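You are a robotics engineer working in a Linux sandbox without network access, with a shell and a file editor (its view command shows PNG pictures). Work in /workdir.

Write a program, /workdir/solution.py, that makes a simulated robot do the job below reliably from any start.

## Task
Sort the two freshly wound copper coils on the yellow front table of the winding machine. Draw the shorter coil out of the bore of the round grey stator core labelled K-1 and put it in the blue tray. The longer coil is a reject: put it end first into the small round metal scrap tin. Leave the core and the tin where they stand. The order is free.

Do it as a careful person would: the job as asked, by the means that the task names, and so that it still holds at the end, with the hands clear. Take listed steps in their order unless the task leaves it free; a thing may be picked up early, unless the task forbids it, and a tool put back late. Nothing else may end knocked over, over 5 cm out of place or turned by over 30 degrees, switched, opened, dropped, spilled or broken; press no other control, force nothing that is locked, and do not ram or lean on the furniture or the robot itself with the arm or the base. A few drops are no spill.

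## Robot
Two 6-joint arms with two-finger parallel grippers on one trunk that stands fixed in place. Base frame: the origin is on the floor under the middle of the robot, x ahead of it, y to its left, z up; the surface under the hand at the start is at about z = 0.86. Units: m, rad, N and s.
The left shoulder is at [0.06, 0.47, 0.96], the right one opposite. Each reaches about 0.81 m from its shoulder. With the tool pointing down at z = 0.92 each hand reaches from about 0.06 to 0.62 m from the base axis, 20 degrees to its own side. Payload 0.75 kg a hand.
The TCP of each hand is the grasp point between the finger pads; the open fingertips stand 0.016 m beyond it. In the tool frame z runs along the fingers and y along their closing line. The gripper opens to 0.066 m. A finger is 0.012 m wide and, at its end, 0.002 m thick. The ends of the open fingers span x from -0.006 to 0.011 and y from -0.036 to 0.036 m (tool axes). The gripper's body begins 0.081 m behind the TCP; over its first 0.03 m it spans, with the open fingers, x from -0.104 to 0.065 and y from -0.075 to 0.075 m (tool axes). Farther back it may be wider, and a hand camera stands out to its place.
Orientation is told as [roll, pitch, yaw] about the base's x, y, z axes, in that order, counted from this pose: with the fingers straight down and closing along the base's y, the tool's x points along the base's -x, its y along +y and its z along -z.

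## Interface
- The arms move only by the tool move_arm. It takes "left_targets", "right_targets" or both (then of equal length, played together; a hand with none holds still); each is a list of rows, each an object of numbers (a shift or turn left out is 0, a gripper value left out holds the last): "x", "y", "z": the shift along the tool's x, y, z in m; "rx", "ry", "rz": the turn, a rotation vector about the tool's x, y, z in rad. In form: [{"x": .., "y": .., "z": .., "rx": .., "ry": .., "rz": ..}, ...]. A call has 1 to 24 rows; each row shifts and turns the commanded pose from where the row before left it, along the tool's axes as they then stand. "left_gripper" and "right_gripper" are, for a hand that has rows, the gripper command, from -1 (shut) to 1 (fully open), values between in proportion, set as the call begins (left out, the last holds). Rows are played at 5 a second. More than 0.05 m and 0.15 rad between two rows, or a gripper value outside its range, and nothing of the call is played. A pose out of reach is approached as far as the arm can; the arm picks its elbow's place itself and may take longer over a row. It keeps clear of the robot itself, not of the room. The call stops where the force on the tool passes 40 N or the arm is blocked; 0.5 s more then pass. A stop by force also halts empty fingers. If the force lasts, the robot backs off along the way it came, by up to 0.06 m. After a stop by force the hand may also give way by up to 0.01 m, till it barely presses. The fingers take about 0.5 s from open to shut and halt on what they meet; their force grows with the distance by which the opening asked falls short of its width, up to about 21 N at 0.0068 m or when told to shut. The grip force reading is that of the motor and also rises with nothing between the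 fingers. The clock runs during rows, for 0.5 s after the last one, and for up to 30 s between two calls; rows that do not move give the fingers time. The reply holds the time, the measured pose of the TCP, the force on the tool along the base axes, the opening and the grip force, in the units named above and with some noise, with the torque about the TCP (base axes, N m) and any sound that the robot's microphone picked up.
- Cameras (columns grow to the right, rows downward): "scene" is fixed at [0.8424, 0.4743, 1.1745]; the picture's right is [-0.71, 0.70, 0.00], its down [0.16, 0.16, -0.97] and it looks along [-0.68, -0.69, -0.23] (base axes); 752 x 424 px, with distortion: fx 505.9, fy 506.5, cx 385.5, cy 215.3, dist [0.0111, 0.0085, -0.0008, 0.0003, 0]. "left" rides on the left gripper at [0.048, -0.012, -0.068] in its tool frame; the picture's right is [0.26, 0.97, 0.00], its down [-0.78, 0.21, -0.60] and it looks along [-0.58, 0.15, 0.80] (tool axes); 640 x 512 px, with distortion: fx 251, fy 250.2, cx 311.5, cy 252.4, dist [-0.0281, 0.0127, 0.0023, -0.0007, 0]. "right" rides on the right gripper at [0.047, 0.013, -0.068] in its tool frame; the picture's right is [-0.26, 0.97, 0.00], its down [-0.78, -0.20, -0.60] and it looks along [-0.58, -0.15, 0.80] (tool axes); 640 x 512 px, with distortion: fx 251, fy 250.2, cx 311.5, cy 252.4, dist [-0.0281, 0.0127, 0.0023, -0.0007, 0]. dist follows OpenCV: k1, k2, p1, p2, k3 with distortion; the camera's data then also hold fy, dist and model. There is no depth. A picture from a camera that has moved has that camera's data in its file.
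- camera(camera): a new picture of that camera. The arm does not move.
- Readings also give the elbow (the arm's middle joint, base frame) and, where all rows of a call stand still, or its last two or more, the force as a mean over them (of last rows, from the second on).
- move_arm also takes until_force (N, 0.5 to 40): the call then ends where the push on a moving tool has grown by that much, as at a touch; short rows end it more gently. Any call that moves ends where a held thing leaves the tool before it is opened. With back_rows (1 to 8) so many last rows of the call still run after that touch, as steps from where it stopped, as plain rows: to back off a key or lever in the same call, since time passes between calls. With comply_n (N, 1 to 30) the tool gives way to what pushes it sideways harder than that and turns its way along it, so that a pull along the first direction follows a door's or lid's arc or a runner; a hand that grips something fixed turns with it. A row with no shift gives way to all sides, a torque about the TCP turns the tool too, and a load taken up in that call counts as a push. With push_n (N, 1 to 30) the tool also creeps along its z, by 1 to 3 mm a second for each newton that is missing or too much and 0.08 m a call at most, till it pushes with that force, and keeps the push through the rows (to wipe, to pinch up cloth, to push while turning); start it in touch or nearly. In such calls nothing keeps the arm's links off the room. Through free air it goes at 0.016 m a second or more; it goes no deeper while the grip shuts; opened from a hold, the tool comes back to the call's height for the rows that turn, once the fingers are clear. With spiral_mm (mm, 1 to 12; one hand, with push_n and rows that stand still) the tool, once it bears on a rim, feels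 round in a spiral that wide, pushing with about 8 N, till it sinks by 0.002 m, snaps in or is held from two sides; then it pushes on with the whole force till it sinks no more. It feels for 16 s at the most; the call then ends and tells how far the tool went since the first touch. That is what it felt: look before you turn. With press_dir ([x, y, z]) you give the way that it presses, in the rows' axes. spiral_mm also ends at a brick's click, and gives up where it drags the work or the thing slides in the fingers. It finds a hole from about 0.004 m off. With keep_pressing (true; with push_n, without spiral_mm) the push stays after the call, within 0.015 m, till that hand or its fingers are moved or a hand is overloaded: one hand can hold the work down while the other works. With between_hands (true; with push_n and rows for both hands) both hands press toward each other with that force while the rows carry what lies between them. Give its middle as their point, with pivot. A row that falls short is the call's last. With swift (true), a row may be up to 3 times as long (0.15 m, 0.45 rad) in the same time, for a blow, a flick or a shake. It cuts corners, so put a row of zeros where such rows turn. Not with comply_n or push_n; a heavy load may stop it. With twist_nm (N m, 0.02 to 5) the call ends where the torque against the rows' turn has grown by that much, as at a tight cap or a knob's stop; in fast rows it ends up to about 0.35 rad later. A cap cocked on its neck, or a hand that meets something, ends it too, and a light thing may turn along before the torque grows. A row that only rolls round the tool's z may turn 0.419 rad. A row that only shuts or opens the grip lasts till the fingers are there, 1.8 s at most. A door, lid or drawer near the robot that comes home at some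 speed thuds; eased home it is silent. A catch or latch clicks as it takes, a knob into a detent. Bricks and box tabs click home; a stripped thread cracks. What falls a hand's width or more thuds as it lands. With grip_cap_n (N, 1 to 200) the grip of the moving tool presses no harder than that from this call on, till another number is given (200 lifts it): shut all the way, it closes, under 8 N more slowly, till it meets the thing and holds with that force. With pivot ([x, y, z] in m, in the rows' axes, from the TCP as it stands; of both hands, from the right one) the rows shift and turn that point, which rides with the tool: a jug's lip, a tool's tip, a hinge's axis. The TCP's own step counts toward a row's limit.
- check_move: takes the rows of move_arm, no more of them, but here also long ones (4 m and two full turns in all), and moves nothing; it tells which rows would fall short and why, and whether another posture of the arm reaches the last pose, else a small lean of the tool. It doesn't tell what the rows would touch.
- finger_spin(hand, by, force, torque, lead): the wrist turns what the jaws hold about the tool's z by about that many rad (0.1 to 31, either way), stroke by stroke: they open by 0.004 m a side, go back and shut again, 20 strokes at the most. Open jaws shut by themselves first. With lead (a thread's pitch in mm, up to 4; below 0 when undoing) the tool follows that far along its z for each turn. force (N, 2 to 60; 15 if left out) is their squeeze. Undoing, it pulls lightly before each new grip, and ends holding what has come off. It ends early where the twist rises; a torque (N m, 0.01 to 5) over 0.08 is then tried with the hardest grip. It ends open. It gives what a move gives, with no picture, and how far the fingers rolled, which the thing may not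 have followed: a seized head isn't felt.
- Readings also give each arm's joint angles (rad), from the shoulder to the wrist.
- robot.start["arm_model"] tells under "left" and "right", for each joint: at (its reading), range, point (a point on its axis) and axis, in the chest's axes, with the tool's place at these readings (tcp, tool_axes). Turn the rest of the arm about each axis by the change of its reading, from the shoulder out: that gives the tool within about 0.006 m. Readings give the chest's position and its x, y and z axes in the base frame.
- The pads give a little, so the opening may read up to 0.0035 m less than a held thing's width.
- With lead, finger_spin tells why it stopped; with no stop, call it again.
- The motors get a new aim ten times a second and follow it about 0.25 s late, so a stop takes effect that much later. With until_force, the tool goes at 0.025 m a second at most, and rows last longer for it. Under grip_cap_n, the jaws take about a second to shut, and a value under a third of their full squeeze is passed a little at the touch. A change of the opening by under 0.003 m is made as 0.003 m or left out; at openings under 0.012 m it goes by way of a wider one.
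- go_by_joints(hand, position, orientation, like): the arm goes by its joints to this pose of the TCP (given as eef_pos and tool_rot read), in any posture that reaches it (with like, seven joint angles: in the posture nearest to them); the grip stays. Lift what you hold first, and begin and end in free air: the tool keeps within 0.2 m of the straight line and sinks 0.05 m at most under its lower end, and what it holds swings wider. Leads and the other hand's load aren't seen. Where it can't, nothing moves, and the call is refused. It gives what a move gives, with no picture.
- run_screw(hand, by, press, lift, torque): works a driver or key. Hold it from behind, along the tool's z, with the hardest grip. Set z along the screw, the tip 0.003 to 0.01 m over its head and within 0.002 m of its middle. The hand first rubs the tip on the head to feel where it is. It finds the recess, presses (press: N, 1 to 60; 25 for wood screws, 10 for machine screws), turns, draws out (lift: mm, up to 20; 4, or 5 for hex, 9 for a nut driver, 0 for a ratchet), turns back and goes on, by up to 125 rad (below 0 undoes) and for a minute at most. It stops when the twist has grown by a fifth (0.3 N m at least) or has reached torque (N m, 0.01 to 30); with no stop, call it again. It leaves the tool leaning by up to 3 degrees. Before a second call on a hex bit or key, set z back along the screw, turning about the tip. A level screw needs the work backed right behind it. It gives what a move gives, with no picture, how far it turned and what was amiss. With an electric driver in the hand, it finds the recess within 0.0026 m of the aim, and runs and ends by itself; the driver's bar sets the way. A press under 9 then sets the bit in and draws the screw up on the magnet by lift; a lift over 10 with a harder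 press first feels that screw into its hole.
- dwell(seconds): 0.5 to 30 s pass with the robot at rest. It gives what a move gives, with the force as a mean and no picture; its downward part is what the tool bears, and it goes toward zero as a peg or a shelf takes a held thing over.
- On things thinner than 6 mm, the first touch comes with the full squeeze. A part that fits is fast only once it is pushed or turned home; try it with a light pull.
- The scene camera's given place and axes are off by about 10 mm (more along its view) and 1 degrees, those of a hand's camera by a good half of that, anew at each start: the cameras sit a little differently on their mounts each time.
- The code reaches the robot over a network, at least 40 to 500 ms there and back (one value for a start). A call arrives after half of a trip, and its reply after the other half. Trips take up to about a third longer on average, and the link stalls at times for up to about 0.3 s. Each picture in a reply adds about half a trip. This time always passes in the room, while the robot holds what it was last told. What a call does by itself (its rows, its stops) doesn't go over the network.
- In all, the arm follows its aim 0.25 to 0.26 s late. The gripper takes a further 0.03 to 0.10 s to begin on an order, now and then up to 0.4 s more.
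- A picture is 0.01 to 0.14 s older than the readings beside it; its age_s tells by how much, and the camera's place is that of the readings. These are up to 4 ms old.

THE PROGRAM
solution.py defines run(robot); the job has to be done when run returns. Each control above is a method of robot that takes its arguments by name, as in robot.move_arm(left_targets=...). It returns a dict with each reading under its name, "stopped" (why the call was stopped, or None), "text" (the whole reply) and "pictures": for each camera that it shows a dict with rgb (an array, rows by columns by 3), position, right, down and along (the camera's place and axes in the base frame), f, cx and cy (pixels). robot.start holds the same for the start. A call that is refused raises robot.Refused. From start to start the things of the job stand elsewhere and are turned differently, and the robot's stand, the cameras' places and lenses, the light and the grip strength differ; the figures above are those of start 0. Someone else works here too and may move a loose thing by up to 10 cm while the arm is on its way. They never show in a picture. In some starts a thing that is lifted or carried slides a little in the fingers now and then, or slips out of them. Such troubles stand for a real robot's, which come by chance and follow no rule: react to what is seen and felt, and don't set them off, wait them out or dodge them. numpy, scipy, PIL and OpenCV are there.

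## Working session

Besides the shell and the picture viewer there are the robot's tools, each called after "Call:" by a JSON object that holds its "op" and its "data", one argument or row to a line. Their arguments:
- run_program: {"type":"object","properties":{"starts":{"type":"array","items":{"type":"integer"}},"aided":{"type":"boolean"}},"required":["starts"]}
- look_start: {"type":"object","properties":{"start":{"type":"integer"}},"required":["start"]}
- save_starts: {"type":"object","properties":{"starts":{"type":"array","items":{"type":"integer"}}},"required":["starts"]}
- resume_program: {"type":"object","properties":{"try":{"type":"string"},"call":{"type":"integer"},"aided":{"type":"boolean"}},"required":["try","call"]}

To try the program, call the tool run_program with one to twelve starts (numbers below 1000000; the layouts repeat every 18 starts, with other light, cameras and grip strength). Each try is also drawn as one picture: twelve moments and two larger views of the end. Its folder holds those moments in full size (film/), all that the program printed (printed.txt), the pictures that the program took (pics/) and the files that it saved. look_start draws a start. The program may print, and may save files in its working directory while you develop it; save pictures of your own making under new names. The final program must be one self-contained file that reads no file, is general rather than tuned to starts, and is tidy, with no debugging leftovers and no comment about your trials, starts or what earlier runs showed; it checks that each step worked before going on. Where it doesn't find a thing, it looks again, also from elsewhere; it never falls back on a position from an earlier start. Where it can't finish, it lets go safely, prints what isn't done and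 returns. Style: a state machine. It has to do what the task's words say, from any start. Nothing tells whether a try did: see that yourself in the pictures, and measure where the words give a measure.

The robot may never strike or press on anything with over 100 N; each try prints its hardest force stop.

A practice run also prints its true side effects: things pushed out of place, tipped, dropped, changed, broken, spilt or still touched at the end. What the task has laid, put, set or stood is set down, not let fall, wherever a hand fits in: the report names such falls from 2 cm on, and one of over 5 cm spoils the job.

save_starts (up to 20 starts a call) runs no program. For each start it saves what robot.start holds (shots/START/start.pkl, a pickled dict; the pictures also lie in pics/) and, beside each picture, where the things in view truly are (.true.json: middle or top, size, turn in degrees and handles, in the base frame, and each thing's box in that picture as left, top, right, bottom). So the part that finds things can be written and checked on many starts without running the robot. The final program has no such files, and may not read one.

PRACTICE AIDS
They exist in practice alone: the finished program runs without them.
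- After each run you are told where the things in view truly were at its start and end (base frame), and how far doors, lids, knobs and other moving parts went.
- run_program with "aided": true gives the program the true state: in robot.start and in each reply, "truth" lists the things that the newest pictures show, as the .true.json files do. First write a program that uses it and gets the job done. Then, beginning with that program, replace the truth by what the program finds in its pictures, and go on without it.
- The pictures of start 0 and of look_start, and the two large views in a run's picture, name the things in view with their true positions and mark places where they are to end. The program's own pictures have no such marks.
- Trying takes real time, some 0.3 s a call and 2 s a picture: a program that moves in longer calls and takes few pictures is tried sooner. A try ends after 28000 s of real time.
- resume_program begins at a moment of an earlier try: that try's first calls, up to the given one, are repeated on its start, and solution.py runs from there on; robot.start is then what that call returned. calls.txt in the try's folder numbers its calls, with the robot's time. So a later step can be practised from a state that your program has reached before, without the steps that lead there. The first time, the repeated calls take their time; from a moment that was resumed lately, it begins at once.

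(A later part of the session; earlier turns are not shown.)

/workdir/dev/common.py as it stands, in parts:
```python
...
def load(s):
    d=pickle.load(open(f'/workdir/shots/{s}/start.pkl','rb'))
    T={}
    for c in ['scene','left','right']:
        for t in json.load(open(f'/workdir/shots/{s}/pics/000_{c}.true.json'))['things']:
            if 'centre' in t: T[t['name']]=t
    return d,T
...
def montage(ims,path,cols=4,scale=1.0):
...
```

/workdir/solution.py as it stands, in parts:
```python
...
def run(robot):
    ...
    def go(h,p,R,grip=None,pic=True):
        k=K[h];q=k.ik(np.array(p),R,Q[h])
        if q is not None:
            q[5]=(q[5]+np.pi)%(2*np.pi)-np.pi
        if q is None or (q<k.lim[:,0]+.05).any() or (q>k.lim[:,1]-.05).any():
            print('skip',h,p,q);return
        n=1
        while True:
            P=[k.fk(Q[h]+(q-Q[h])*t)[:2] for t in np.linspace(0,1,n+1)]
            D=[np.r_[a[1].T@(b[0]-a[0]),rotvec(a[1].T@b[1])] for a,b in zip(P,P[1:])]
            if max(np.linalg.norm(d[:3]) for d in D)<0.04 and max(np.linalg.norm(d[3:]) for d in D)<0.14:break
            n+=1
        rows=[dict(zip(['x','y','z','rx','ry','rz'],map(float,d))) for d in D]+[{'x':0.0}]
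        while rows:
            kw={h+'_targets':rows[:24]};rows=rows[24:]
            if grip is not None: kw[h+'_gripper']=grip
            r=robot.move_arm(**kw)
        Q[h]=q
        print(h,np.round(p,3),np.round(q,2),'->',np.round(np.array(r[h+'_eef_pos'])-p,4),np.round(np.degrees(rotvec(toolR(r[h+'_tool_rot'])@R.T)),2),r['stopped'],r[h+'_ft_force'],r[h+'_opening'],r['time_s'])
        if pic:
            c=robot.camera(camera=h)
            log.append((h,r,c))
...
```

View /workdir/pics/z.png

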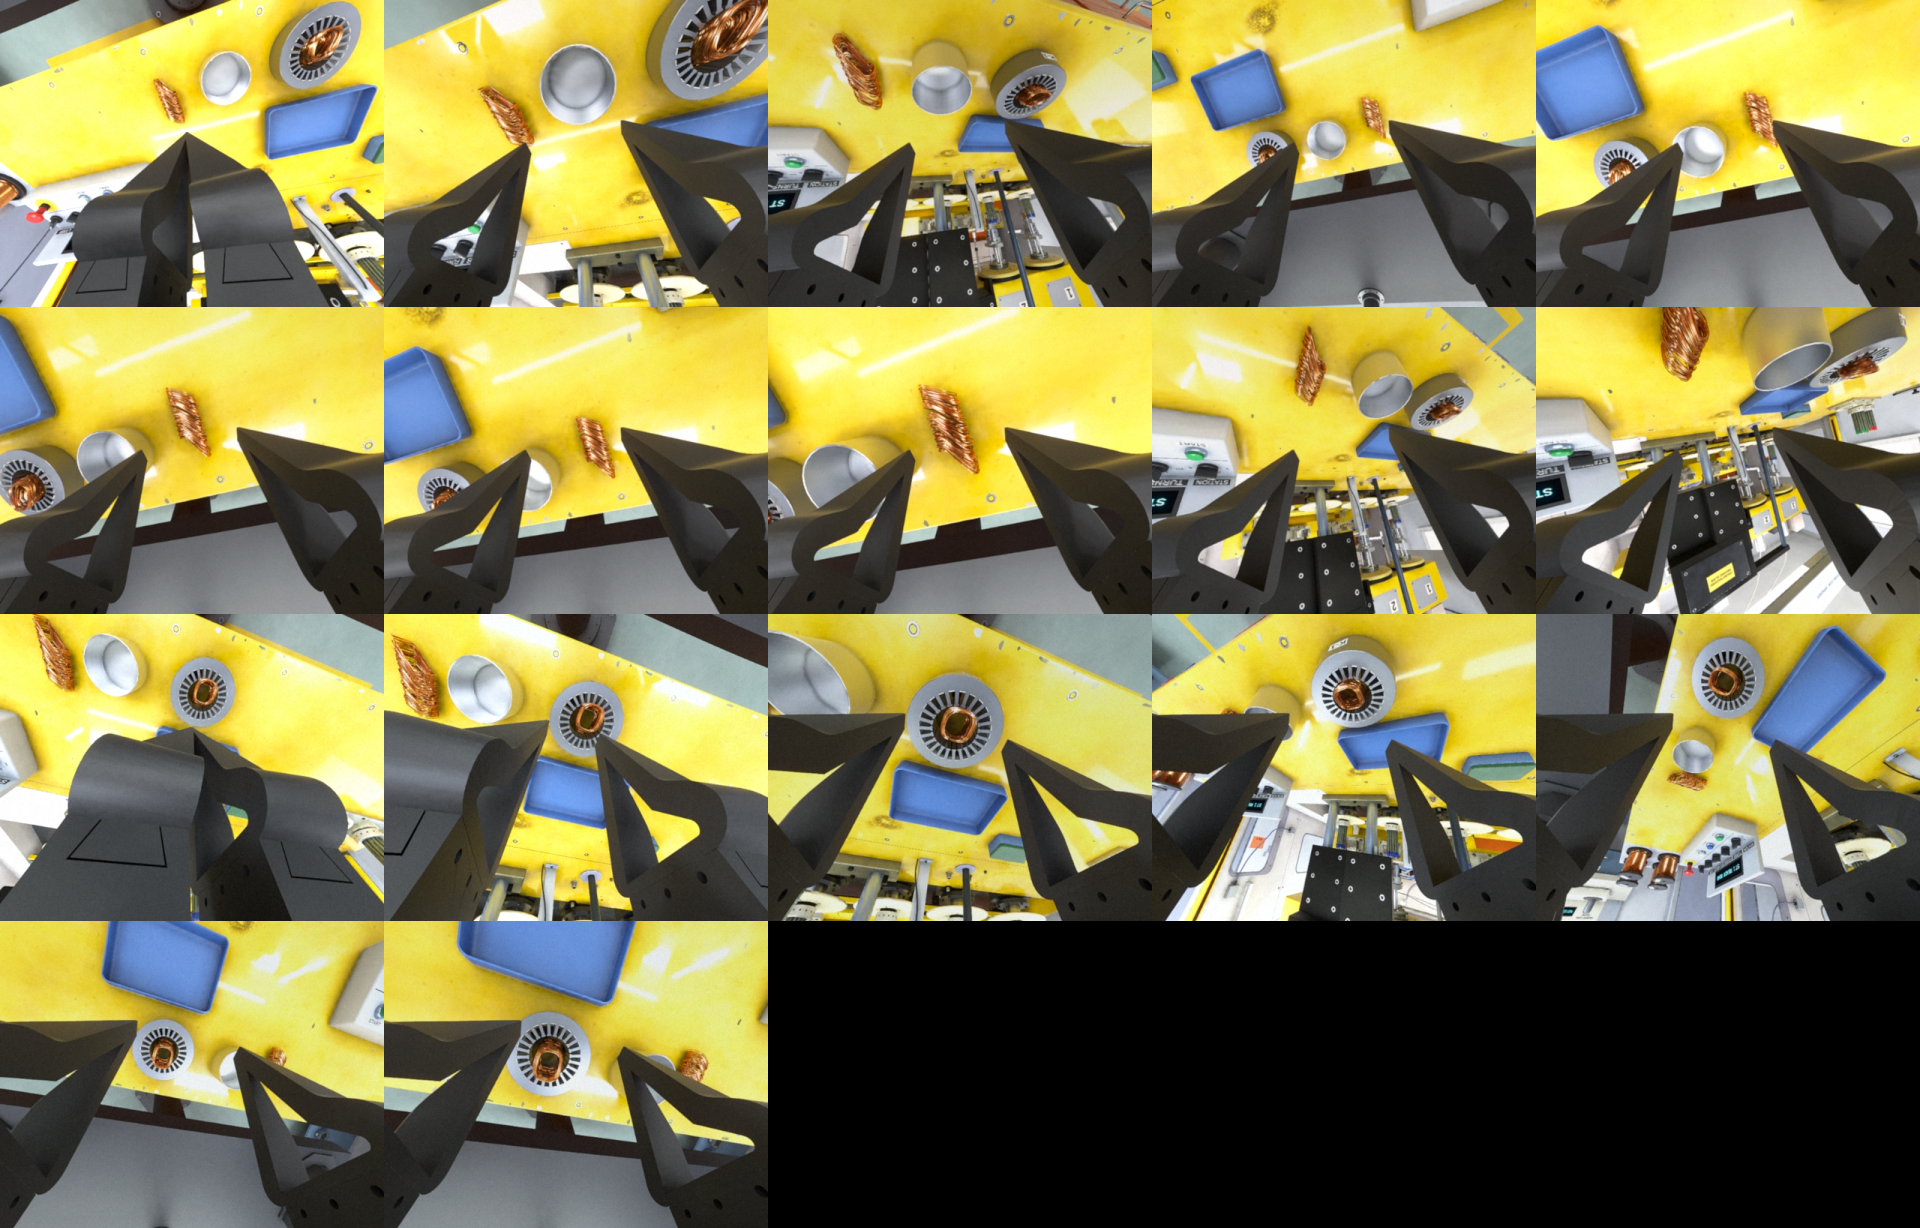

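```bash
cd /workdir/dev; python3 -c "
from common import *
import matplotlib
" 2>&1 | tail -1; python3 -c "
from common import *
np.set_printoptions(precision=2,suppress=True,linewidth=200)
rows=[]
for s in range(18):
  d,T=load(s)
  for c in ['scene','left','right']:
    im=d['pictures'][c]['rgb']
    hsv=cv2.cvtColor(im.astype(np.float32)/255,cv2.COLOR_RGB2HSV)
    y=(hsv[...,0]>35)&(hsv[...,0]<70)&(hsv[...,1]>0.55)&(hsv[...,2]>0.4)
    out=[np.median(im[y],axis=0),np.percentile(hsv[y][:,0],[1,50,99])]
    for t in json.load(open(f'/workdir/shots/{s}/pics/000_{c}.true.json'))['things']:
        if 'box' in t and t['name']=='tall copper coil' and c!='left':
            l,u,r,b=t['box'];cx,cy=(l+r)//2,(u+b)//2
            p=hsv[cy-4:cy+5,cx-4:cx+5].reshape(-1,3)
            if len(p): out.append(np.percentile(p[:,0],[10,50,90])); out.append(np.median(p[:,1:],axis=0))
    if s%2==0 and c!='left': print(s,c,*out)
    rows.append(np.r_[out[0],out[1]])
rows=np.array(rows);print(rows.min(0),rows.max(0))
"
python3 -c "
from common import *
ims=[]
for s in [1,2,3,9]:
  L=pickle.load(open(f'../runs/003_start{s}/log.pkl','rb'))
  for i,(h,r,c) in enumerate(L[1:]):
    if h=='right' and abs(r['right_eef_pos'][2]-0.943)<0.01: ims.append(c['pictures'][h]['rgb'][80:340,130:450])
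  h,r,c=L[-1]; ims.append(c['pictures'][h]['rgb'][90:350,130:450])
montage(ims,'../pics/z.png',4,1.5)
"
```

```text
ModuleNotFoundError: No module named 'matplotlib'
0 scene [230. 187.  61.] [41.63 45.   47.89] [24.92 26.73 29.7 ] [0.88 0.51]
0 right [213. 192.  46.] [48.1  52.77 57.39] [26.53 27.86 29.66] [0.67 0.59]
2 scene [244. 222.  74.] [45.   51.78 55.11] [23.89 26.07 27.97] [0.69 0.58]
2 right [228. 211.  74.] [43.43 52.7  57.73] [26.34 29.75 32.22] [0.68 0.68]
4 scene [203. 166.  39.] [42.5  46.59 49.71] [27.41 29.56 33.66] [0.77 0.62]
4 right [214. 183.  29.] [45.75 50.   55.15] [24.42 27.06 28.78] [0.74 0.51]
6 scene [209. 164.  27.] [40.56 45.17 47.45] [23.23 24.71 25.71] [0.78 0.46]
6 right [251. 217.  38.] [43.53 50.75 58.64] [24.76 27.72 33.22] [0.69 0.72]
8 scene [191. 160.  48.] [43.7  47.21 49.72] [24.67 26.21 29.01] [0.88 0.44]
8 right [213. 174.  30.] [41.27 47.31 49.78] [24.44 25.63 30.  ] [0.74 0.59]
10 scene [216. 185.  45.] [46.3  49.35 51.57] [23.88 25.36 28.27] [0.74 0.55]
10 right [225. 186.  29.] [44.1  47.94 51.71] [24.   25.96 28.04] [0.74 0.57]
12 scene [232. 195.  49.] [41.01 47.5  50.18] [24.22 27.54 30.43] [0.86 0.56]
12 right [247. 199.  37.] [41.18 46.28 49.12] [24.   24.78 26.02] [0.77 0.64]
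14 scene [229. 195.  50.] [43.36 49.04 53.13] [25.08 26.61 30.68] [0.8  0.59]
14 right [236. 206.  50.] [44.52 50.53 54.47] [25.29 26.13 27.79] [0.72 0.62]
16 scene [201. 169.  51.] [43.42 47.81 50.69] [27.57 29.73 32.2 ] [0.73 0.63]
16 right [249. 217.  59.] [43.71 50.05 57.18] [24.96 26.28 28.44] [0.73 0.73]
[187.   157.    26.    40.31  45.    47.45] [255.   239.    74.    48.1   55.71  60.29]
```

View /workdir/pics/z.png

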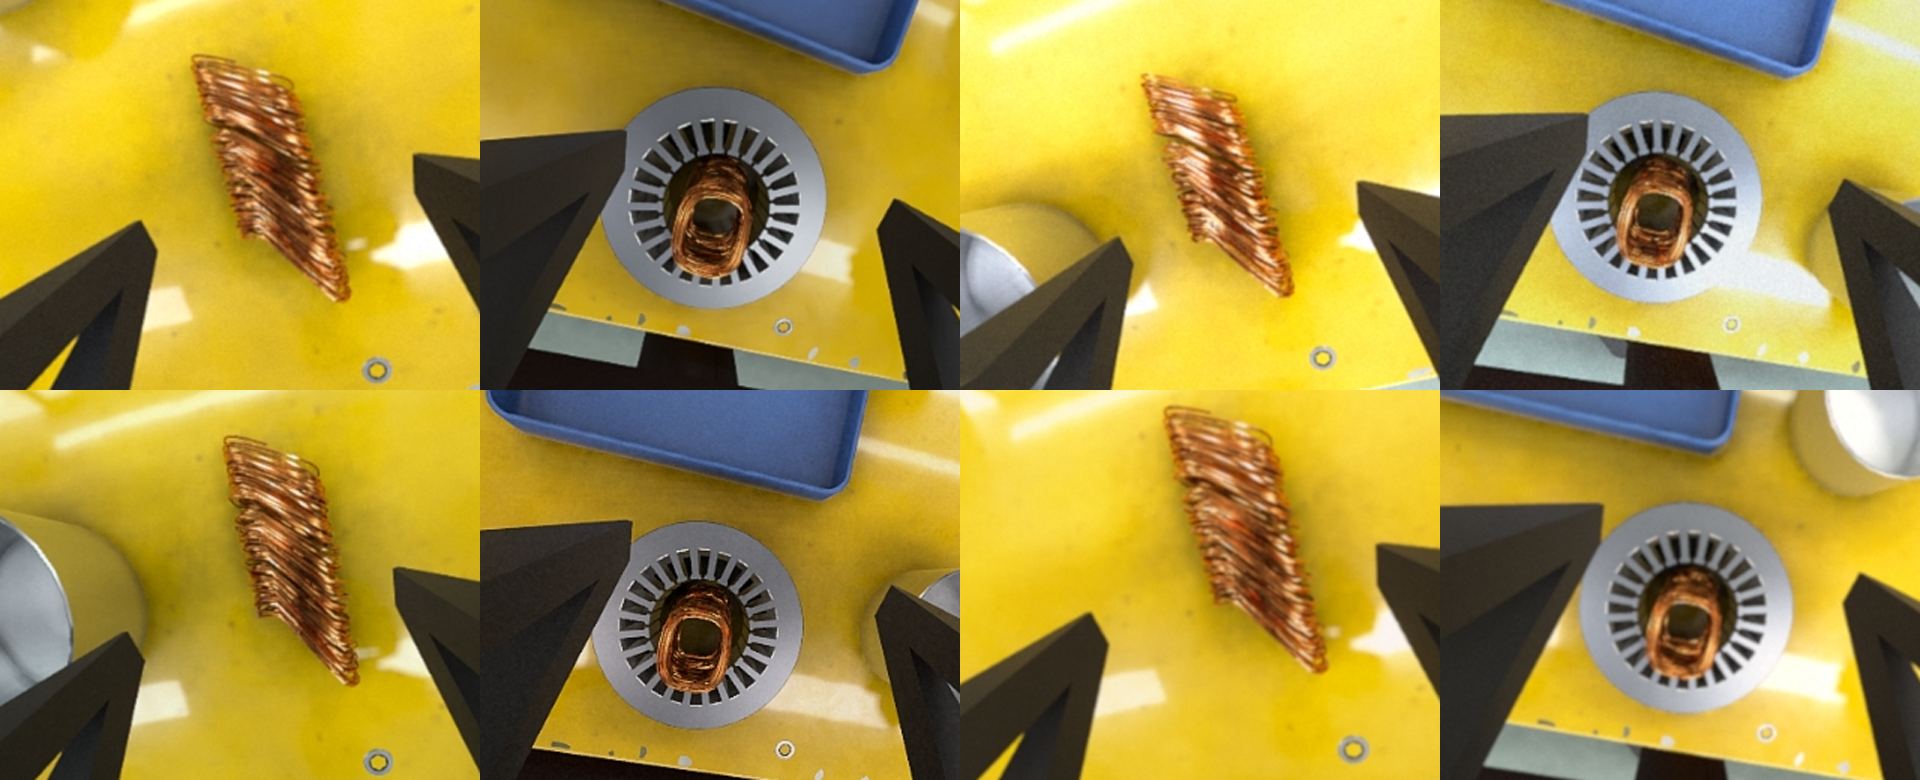

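```bash
cd /workdir/dev; cat > fing.py <<'EOF'
from common import *
from scipy.optimize import least_squares
np.set_printoptions(precision=4,suppress=True,linewidth=200)
def undist(p,px):
    K=np.array([[p['f'],0,p['cx']],[0,p['fy'],p['cy']],[0,0,1]])
    return cv2.undistortPoints(np.array(px,float).reshape(-1,1,2),K,np.array(p['dist'])).reshape(-1,2)
data=[];vis=[]
def corners(im,h):
    v=cv2.GaussianBlur(im.max(2),(0,0),0.7)
    m=(v<115).astype(np.uint8)
    m=cv2.morphologyEx(m,cv2.MORPH_OPEN,np.ones((3,3)))
    cs,_=cv2.findContours(m,cv2.RETR_LIST,cv2.CHAIN_APPROX_NONE)
    out=[]
    for side in (0,1):
        g=np.array({'right':[(230,225),(400,190)],'left':[(230,190),(400,235)]}[h][side])
        dirn=np.array({'right':[(0.6,-0.8),(-0.85,-0.5)],'left':[(0.85,-0.5),(-0.6,-0.8)]}[h][side])
        best=None
        for c in cs:
            c=c[:,0]
            if len(c)<400: continue
            near=np.linalg.norm(c-g,axis=1)<50
            if near.any():
                i=np.argmax(np.where(near,c@dirn,-1e9))
                if best is None or c[i]@dirn>best[0]: best=(c[i]@dirn,np.roll(c,90-i,axis=0)[:181])
        if best is None: return None
        c=best[1]
        a=cv2.approxPolyDP(c.reshape(-1,1,2),2.0,False)[:,0]
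        if len(a)!=4: return None
        if a[0,1]>a[-1,1]: a=a[::-1];c=c[::-1]
        idx=[int(np.argmin(np.linalg.norm(c-q,axis=1))) for q in a]
        out.append([c[i+2:j-1].astype(float) for i,j in zip(idx,idx[1:])])
    return out
for s in range(18):
    d,T=load(s)
    for h in ['left','right']:
        o=corners(d['pictures'][h]['rgb'],h)
        if o: data.append((f's{s}',h,d['pictures'][h],d,o))
for s in [1,2,3,9]:
    L=pickle.load(open(f'../runs/003_start{s}/log.pkl','rb'))
    for h,r,c in L[1:]:
        if r[h+'_opening']>0.06:
            o=corners(c['pictures'][h]['rgb'],h)
            if o: data.append((f's{s}',h,c['pictures'][h],r,o))
print(len(data),len({(a,b) for a,b,*_ in data}))
keys=sorted({(a,b) for a,b,*_ in data})
NOM={}
for h,sg in (('left',-1),('right',1)):
    al=np.array([-0.5770,-0.1528*sg,0.8023]);ri=np.array([-0.2560*sg,0.9667,0]);ri-=al*(ri@al)/(al@al)
    al/=np.linalg.norm(al);ri/=np.linalg.norm(ri)
    NOM[h]=(np.array([0.0477,0.0127*sg,-0.0681]),np.c_[ri,np.cross(al,ri),al])
pre=[[[undist(p,seg) for seg in f] for f in o] for _,_,p,_,o in data]
def res(x):
    M=x[:12].reshape(4,3);E=x[12:].reshape(-1,6);out=[]
    for (s,h,p,r,o),u in zip(data,pre):
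        e=E[keys.index((s,h))];c=NOM[h][0]+e[:3];R=Rot.from_rotvec(e[3:]).as_matrix()@NOM[h][1]
        for side,sg in ((0,-1),(1,1)):
            P=M*[1,sg,1]+[0,sg*0.033,0];q=(P-c)@R;q=q[:,:2]/q[:,2:]
            for k in range(3):
                t=q[k+1]-q[k];n=np.array([-t[1],t[0]])/np.linalg.norm(t)
                out.append(((u[side][k][::4]-q[k])@n)*251)
    out.append((E[:,:3]/0.004).ravel());out.append((E[:,3:]/0.008).ravel())
    out.append([(M[0,2]+0.012)*1e4,(M[3,2]+0.012)*1e4,(M[2,1])*1e4])
    return np.concatenate(out)
x0=np.r_[0.012,0.012,-0.012, 0.006,0.001,0.016, -0.006,0,0.016, -0.011,0,-0.012,np.zeros(6*len(keys))]
o=least_squares(res,x0,x_scale=0.003,loss='soft_l1',max_nfev=30)
print(o.x[:12].reshape(4,3),np.std(o.fun))
E=o.x[12:].reshape(-1,6);print(E.mean(0),E.std(0),np.abs(E).max(0))
pickle.dump((o.x[:12].reshape(4,3),dict(zip(keys,E)),NOM),open('fing.pkl','wb'))
EOF
time python3 fing.py
```

```text
6 6
[[ 0.022   0.0095 -0.012 ]
 [ 0.0175  0.0003  0.0104]
 [ 0.0079 -0.      0.0099]
 [ 0.0005  0.0017 -0.012 ]] 0.43853245155561105
[ 0.0015 -0.0006 -0.0014 -0.0024  0.0001 -0.0025] [0.006  0.0035 0.0077 0.0044 0.0048 0.0075] [0.0127 0.0074 0.0119 0.0086 0.0081 0.0105]
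real	0m3.014s
user	0m2.808s
sys	0m0.308s
```

```bash
cd /workdir/dev; cat > fing2.py <<'EOF'
from common import *
from scipy.optimize import least_squares
from scipy.ndimage import map_coordinates
np.set_printoptions(precision=4,suppress=True,linewidth=200)
_,_,NOM=pickle.load(open('fing.pkl','rb'))
M=np.array([[0.02,0.0095,-0.012],[0.011,0.0003,0.016],[0.0,0,0.016],[-0.006,0.001,-0.012]])
M=np.array([[0.0205,0.0095,-0.008],[0.016,0.0003,0.014],[0.0064,0,0.014],[-0.001,0.0017,-0.008]])
data=[]
for s in range(18):
    d,T=load(s)
    for h in ['left','right']: data.append((s,h,d['pictures'][h],d[h+'_opening']))
for s in [1,2,3,9]:
    L=pickle.load(open(f'../runs/003_start{s}/log.pkl','rb'))
    for h,r,c in L[1:]:
        if 0.02<r[h+'_opening']<0.06: data.append((s,h,c['pictures'][h],r[h+'_opening']))
def pix(p,q):
    x=q[...,0]/q[...,2];y=q[...,1]/q[...,2]
    k1,k2,p1,p2,k3=p['dist']
    r2=x*x+y*y;k=1+k1*r2+k2*r2**2
    return np.stack([p['f']*(x*k+2*p1*x*y+p2*(r2+2*x*x))+p['cx'],p['fy']*(y*k+p1*(r2+2*y*y)+2*p2*x*y)+p['cy']],-1)
def samples(M,w):
    P=[];Q=[];S=[]
    for sg in (-1,1):
        A=M*[1,sg,1]+[0,sg*w/2,0]
        for k,n in enumerate((16,8,16)):
            t=np.linspace(.12,.88,n)[:,None] if k==1 else np.linspace(.04,.96,n)[:,None]
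            P.append(A[k]+t*(A[k+1]-A[k]));Q.append(P[-1]+0.01*(A[k+1]-A[k]));S+=[sg]*n
    return np.vstack(P),np.vstack(Q),np.array(S)
def look(p,h,e,M,w):
    P,Q,S=samples(M,w)
    R=Rot.from_rotvec(e[3:]).as_matrix()@NOM[h][1];c=NOM[h][0]+e[:3]
    a=pix(p,(P-c)@R);t=pix(p,(Q-c)@R)-a;t/=np.linalg.norm(t,axis=1)[:,None]
    return a,np.c_[-t[:,1],t[:,0]]*S[:,None]
E={}
V=[np.minimum(cv2.GaussianBlur(p['rgb'].max(2).astype(np.float32),(0,0),0.8),200) for _,_,p,_ in data]
g=np.arange(-0.018,0.0181,0.001);G=np.stack(np.meshgrid(g,g,g),-1).reshape(-1,3)
for (s,h,p,w),v in zip(data,V):
    if (s,h) in E: continue
    a,n=look(p,h,np.zeros(6),M,w)
    P,_,_=samples(M,w)
    A=pix(p,(P[None]-NOM[h][0]-G[:,None])@NOM[h][1])
    def at(x): return v[np.clip(x[...,1].round().astype(int),0,511),np.clip(x[...,0].round().astype(int),0,639)]
    sc=(np.minimum(at(A+4*n),130)-np.maximum(at(A-4*n),60)).mean(1)
    E[s,h]=np.r_[G[np.argmax(sc)],0,0,0]
keys=list(E)
for it,W in enumerate([10,6,4,3]):
    obs=[]
    for (s,h,p,w),v in zip(data,V):
        a,n=look(p,h,E[s,h],M,w)
        o=np.arange(-W-1,W+1.01,0.25);X=a[:,None]+o[None,:,None]*n[:,None]
        pr=map_coordinates(v,[X[...,1],X[...,0]],order=1,mode='nearest')
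        gr=pr[:,8:]-pr[:,:-8];i=gr.argmax(1)
        obs.append((a+n*o[4:-4][i][:,None],n,(gr.max(1)>25)*1.0))
    def res(x):
        M=x[:12].reshape(4,3);Ee=x[12:].reshape(-1,6);out=[]
        for (s,h,p,w),(b,n,wt) in zip(data,obs):
            a,_=look(p,h,Ee[keys.index((s,h))],M,w);out.append(((a-b)*n).sum(1)*wt)
        out.append((Ee[:,:3]/0.02).ravel());out.append((Ee[:,3:]/0.016).ravel());out.append(Ee.mean(0)*3000)
        out.append([(M[0,2]+0.008)*1e4,(M[3,2]+0.008)*1e4,(M[2,1])*1e3])
        return np.concatenate(out)
    o=least_squares(res,np.r_[M.ravel(),np.ravel([E[k] for k in keys])],x_scale=0.003,loss='soft_l1',f_scale=0.5,max_nfev=8)
    M=o.x[:12].reshape(4,3);E=dict(zip(keys,o.x[12:].reshape(-1,6)))
    print(M.ravel(),np.median(np.abs(o.fun)),np.mean(np.abs(o.fun)>2))
Ee=np.array(list(E.values()));print(Ee.mean(0),Ee.std(0),np.abs(Ee).max(0))
Ec=np.array([NOM[k[1]][1].T@E[k][:3] for k in keys]);print('cam axes',Ec.std(0),np.abs(Ec).max(0))
pickle.dump((M,E,NOM),open('fing2.pkl','wb'))
ims=[]
for s,h,p,w in data[:10]+data[-2:]:
    im=p['rgb'].copy()
    for q in look(p,h,E[s,h],M,w)[0]: cv2.circle(im,tuple(q.round().astype(int)),1,(255,0,0),-1)
    ims.append(im[130:370,110:530])
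montage(ims,'../pics/z.png',4)
EOF
time python3 fing2.py
```

```text
[ 0.0202  0.0123 -0.0081  0.0163  0.      0.0149  0.0066 -0.0005  0.0137 -0.0015  0.0018 -0.008 ] 0.27073008478029825 0.01554559043348281
[ 0.0188  0.011  -0.0081  0.0141  0.0003  0.0155  0.0043 -0.0001  0.0147 -0.0035  0.002  -0.008 ] 0.17584664614351875 0.013452914798206279
[ 0.0065  0.0116 -0.0077  0.0019  0.0003  0.0161 -0.0079 -0.0001  0.0151 -0.016   0.0021 -0.008 ] 0.17767526862976707 0.00866965620328849
[ 0.0066  0.0116 -0.008   0.002   0.0003  0.016  -0.0077 -0.0001  0.015  -0.0159  0.0021 -0.008 ] 0.2004703086271768 0.005979073243647235
[-0.0078 -0.0004  0.0002  0.0004 -0.     -0.0012] [0.0052 0.0028 0.0053 0.0053 0.005  0.0066] [0.0195 0.0068 0.0145 0.0136 0.0144 0.0161]
cam axes [0.0029 0.0036 0.0064] [0.007  0.0125 0.0222]
real	0m49.211s
user	0m48.512s
sys	0m2.745s
```

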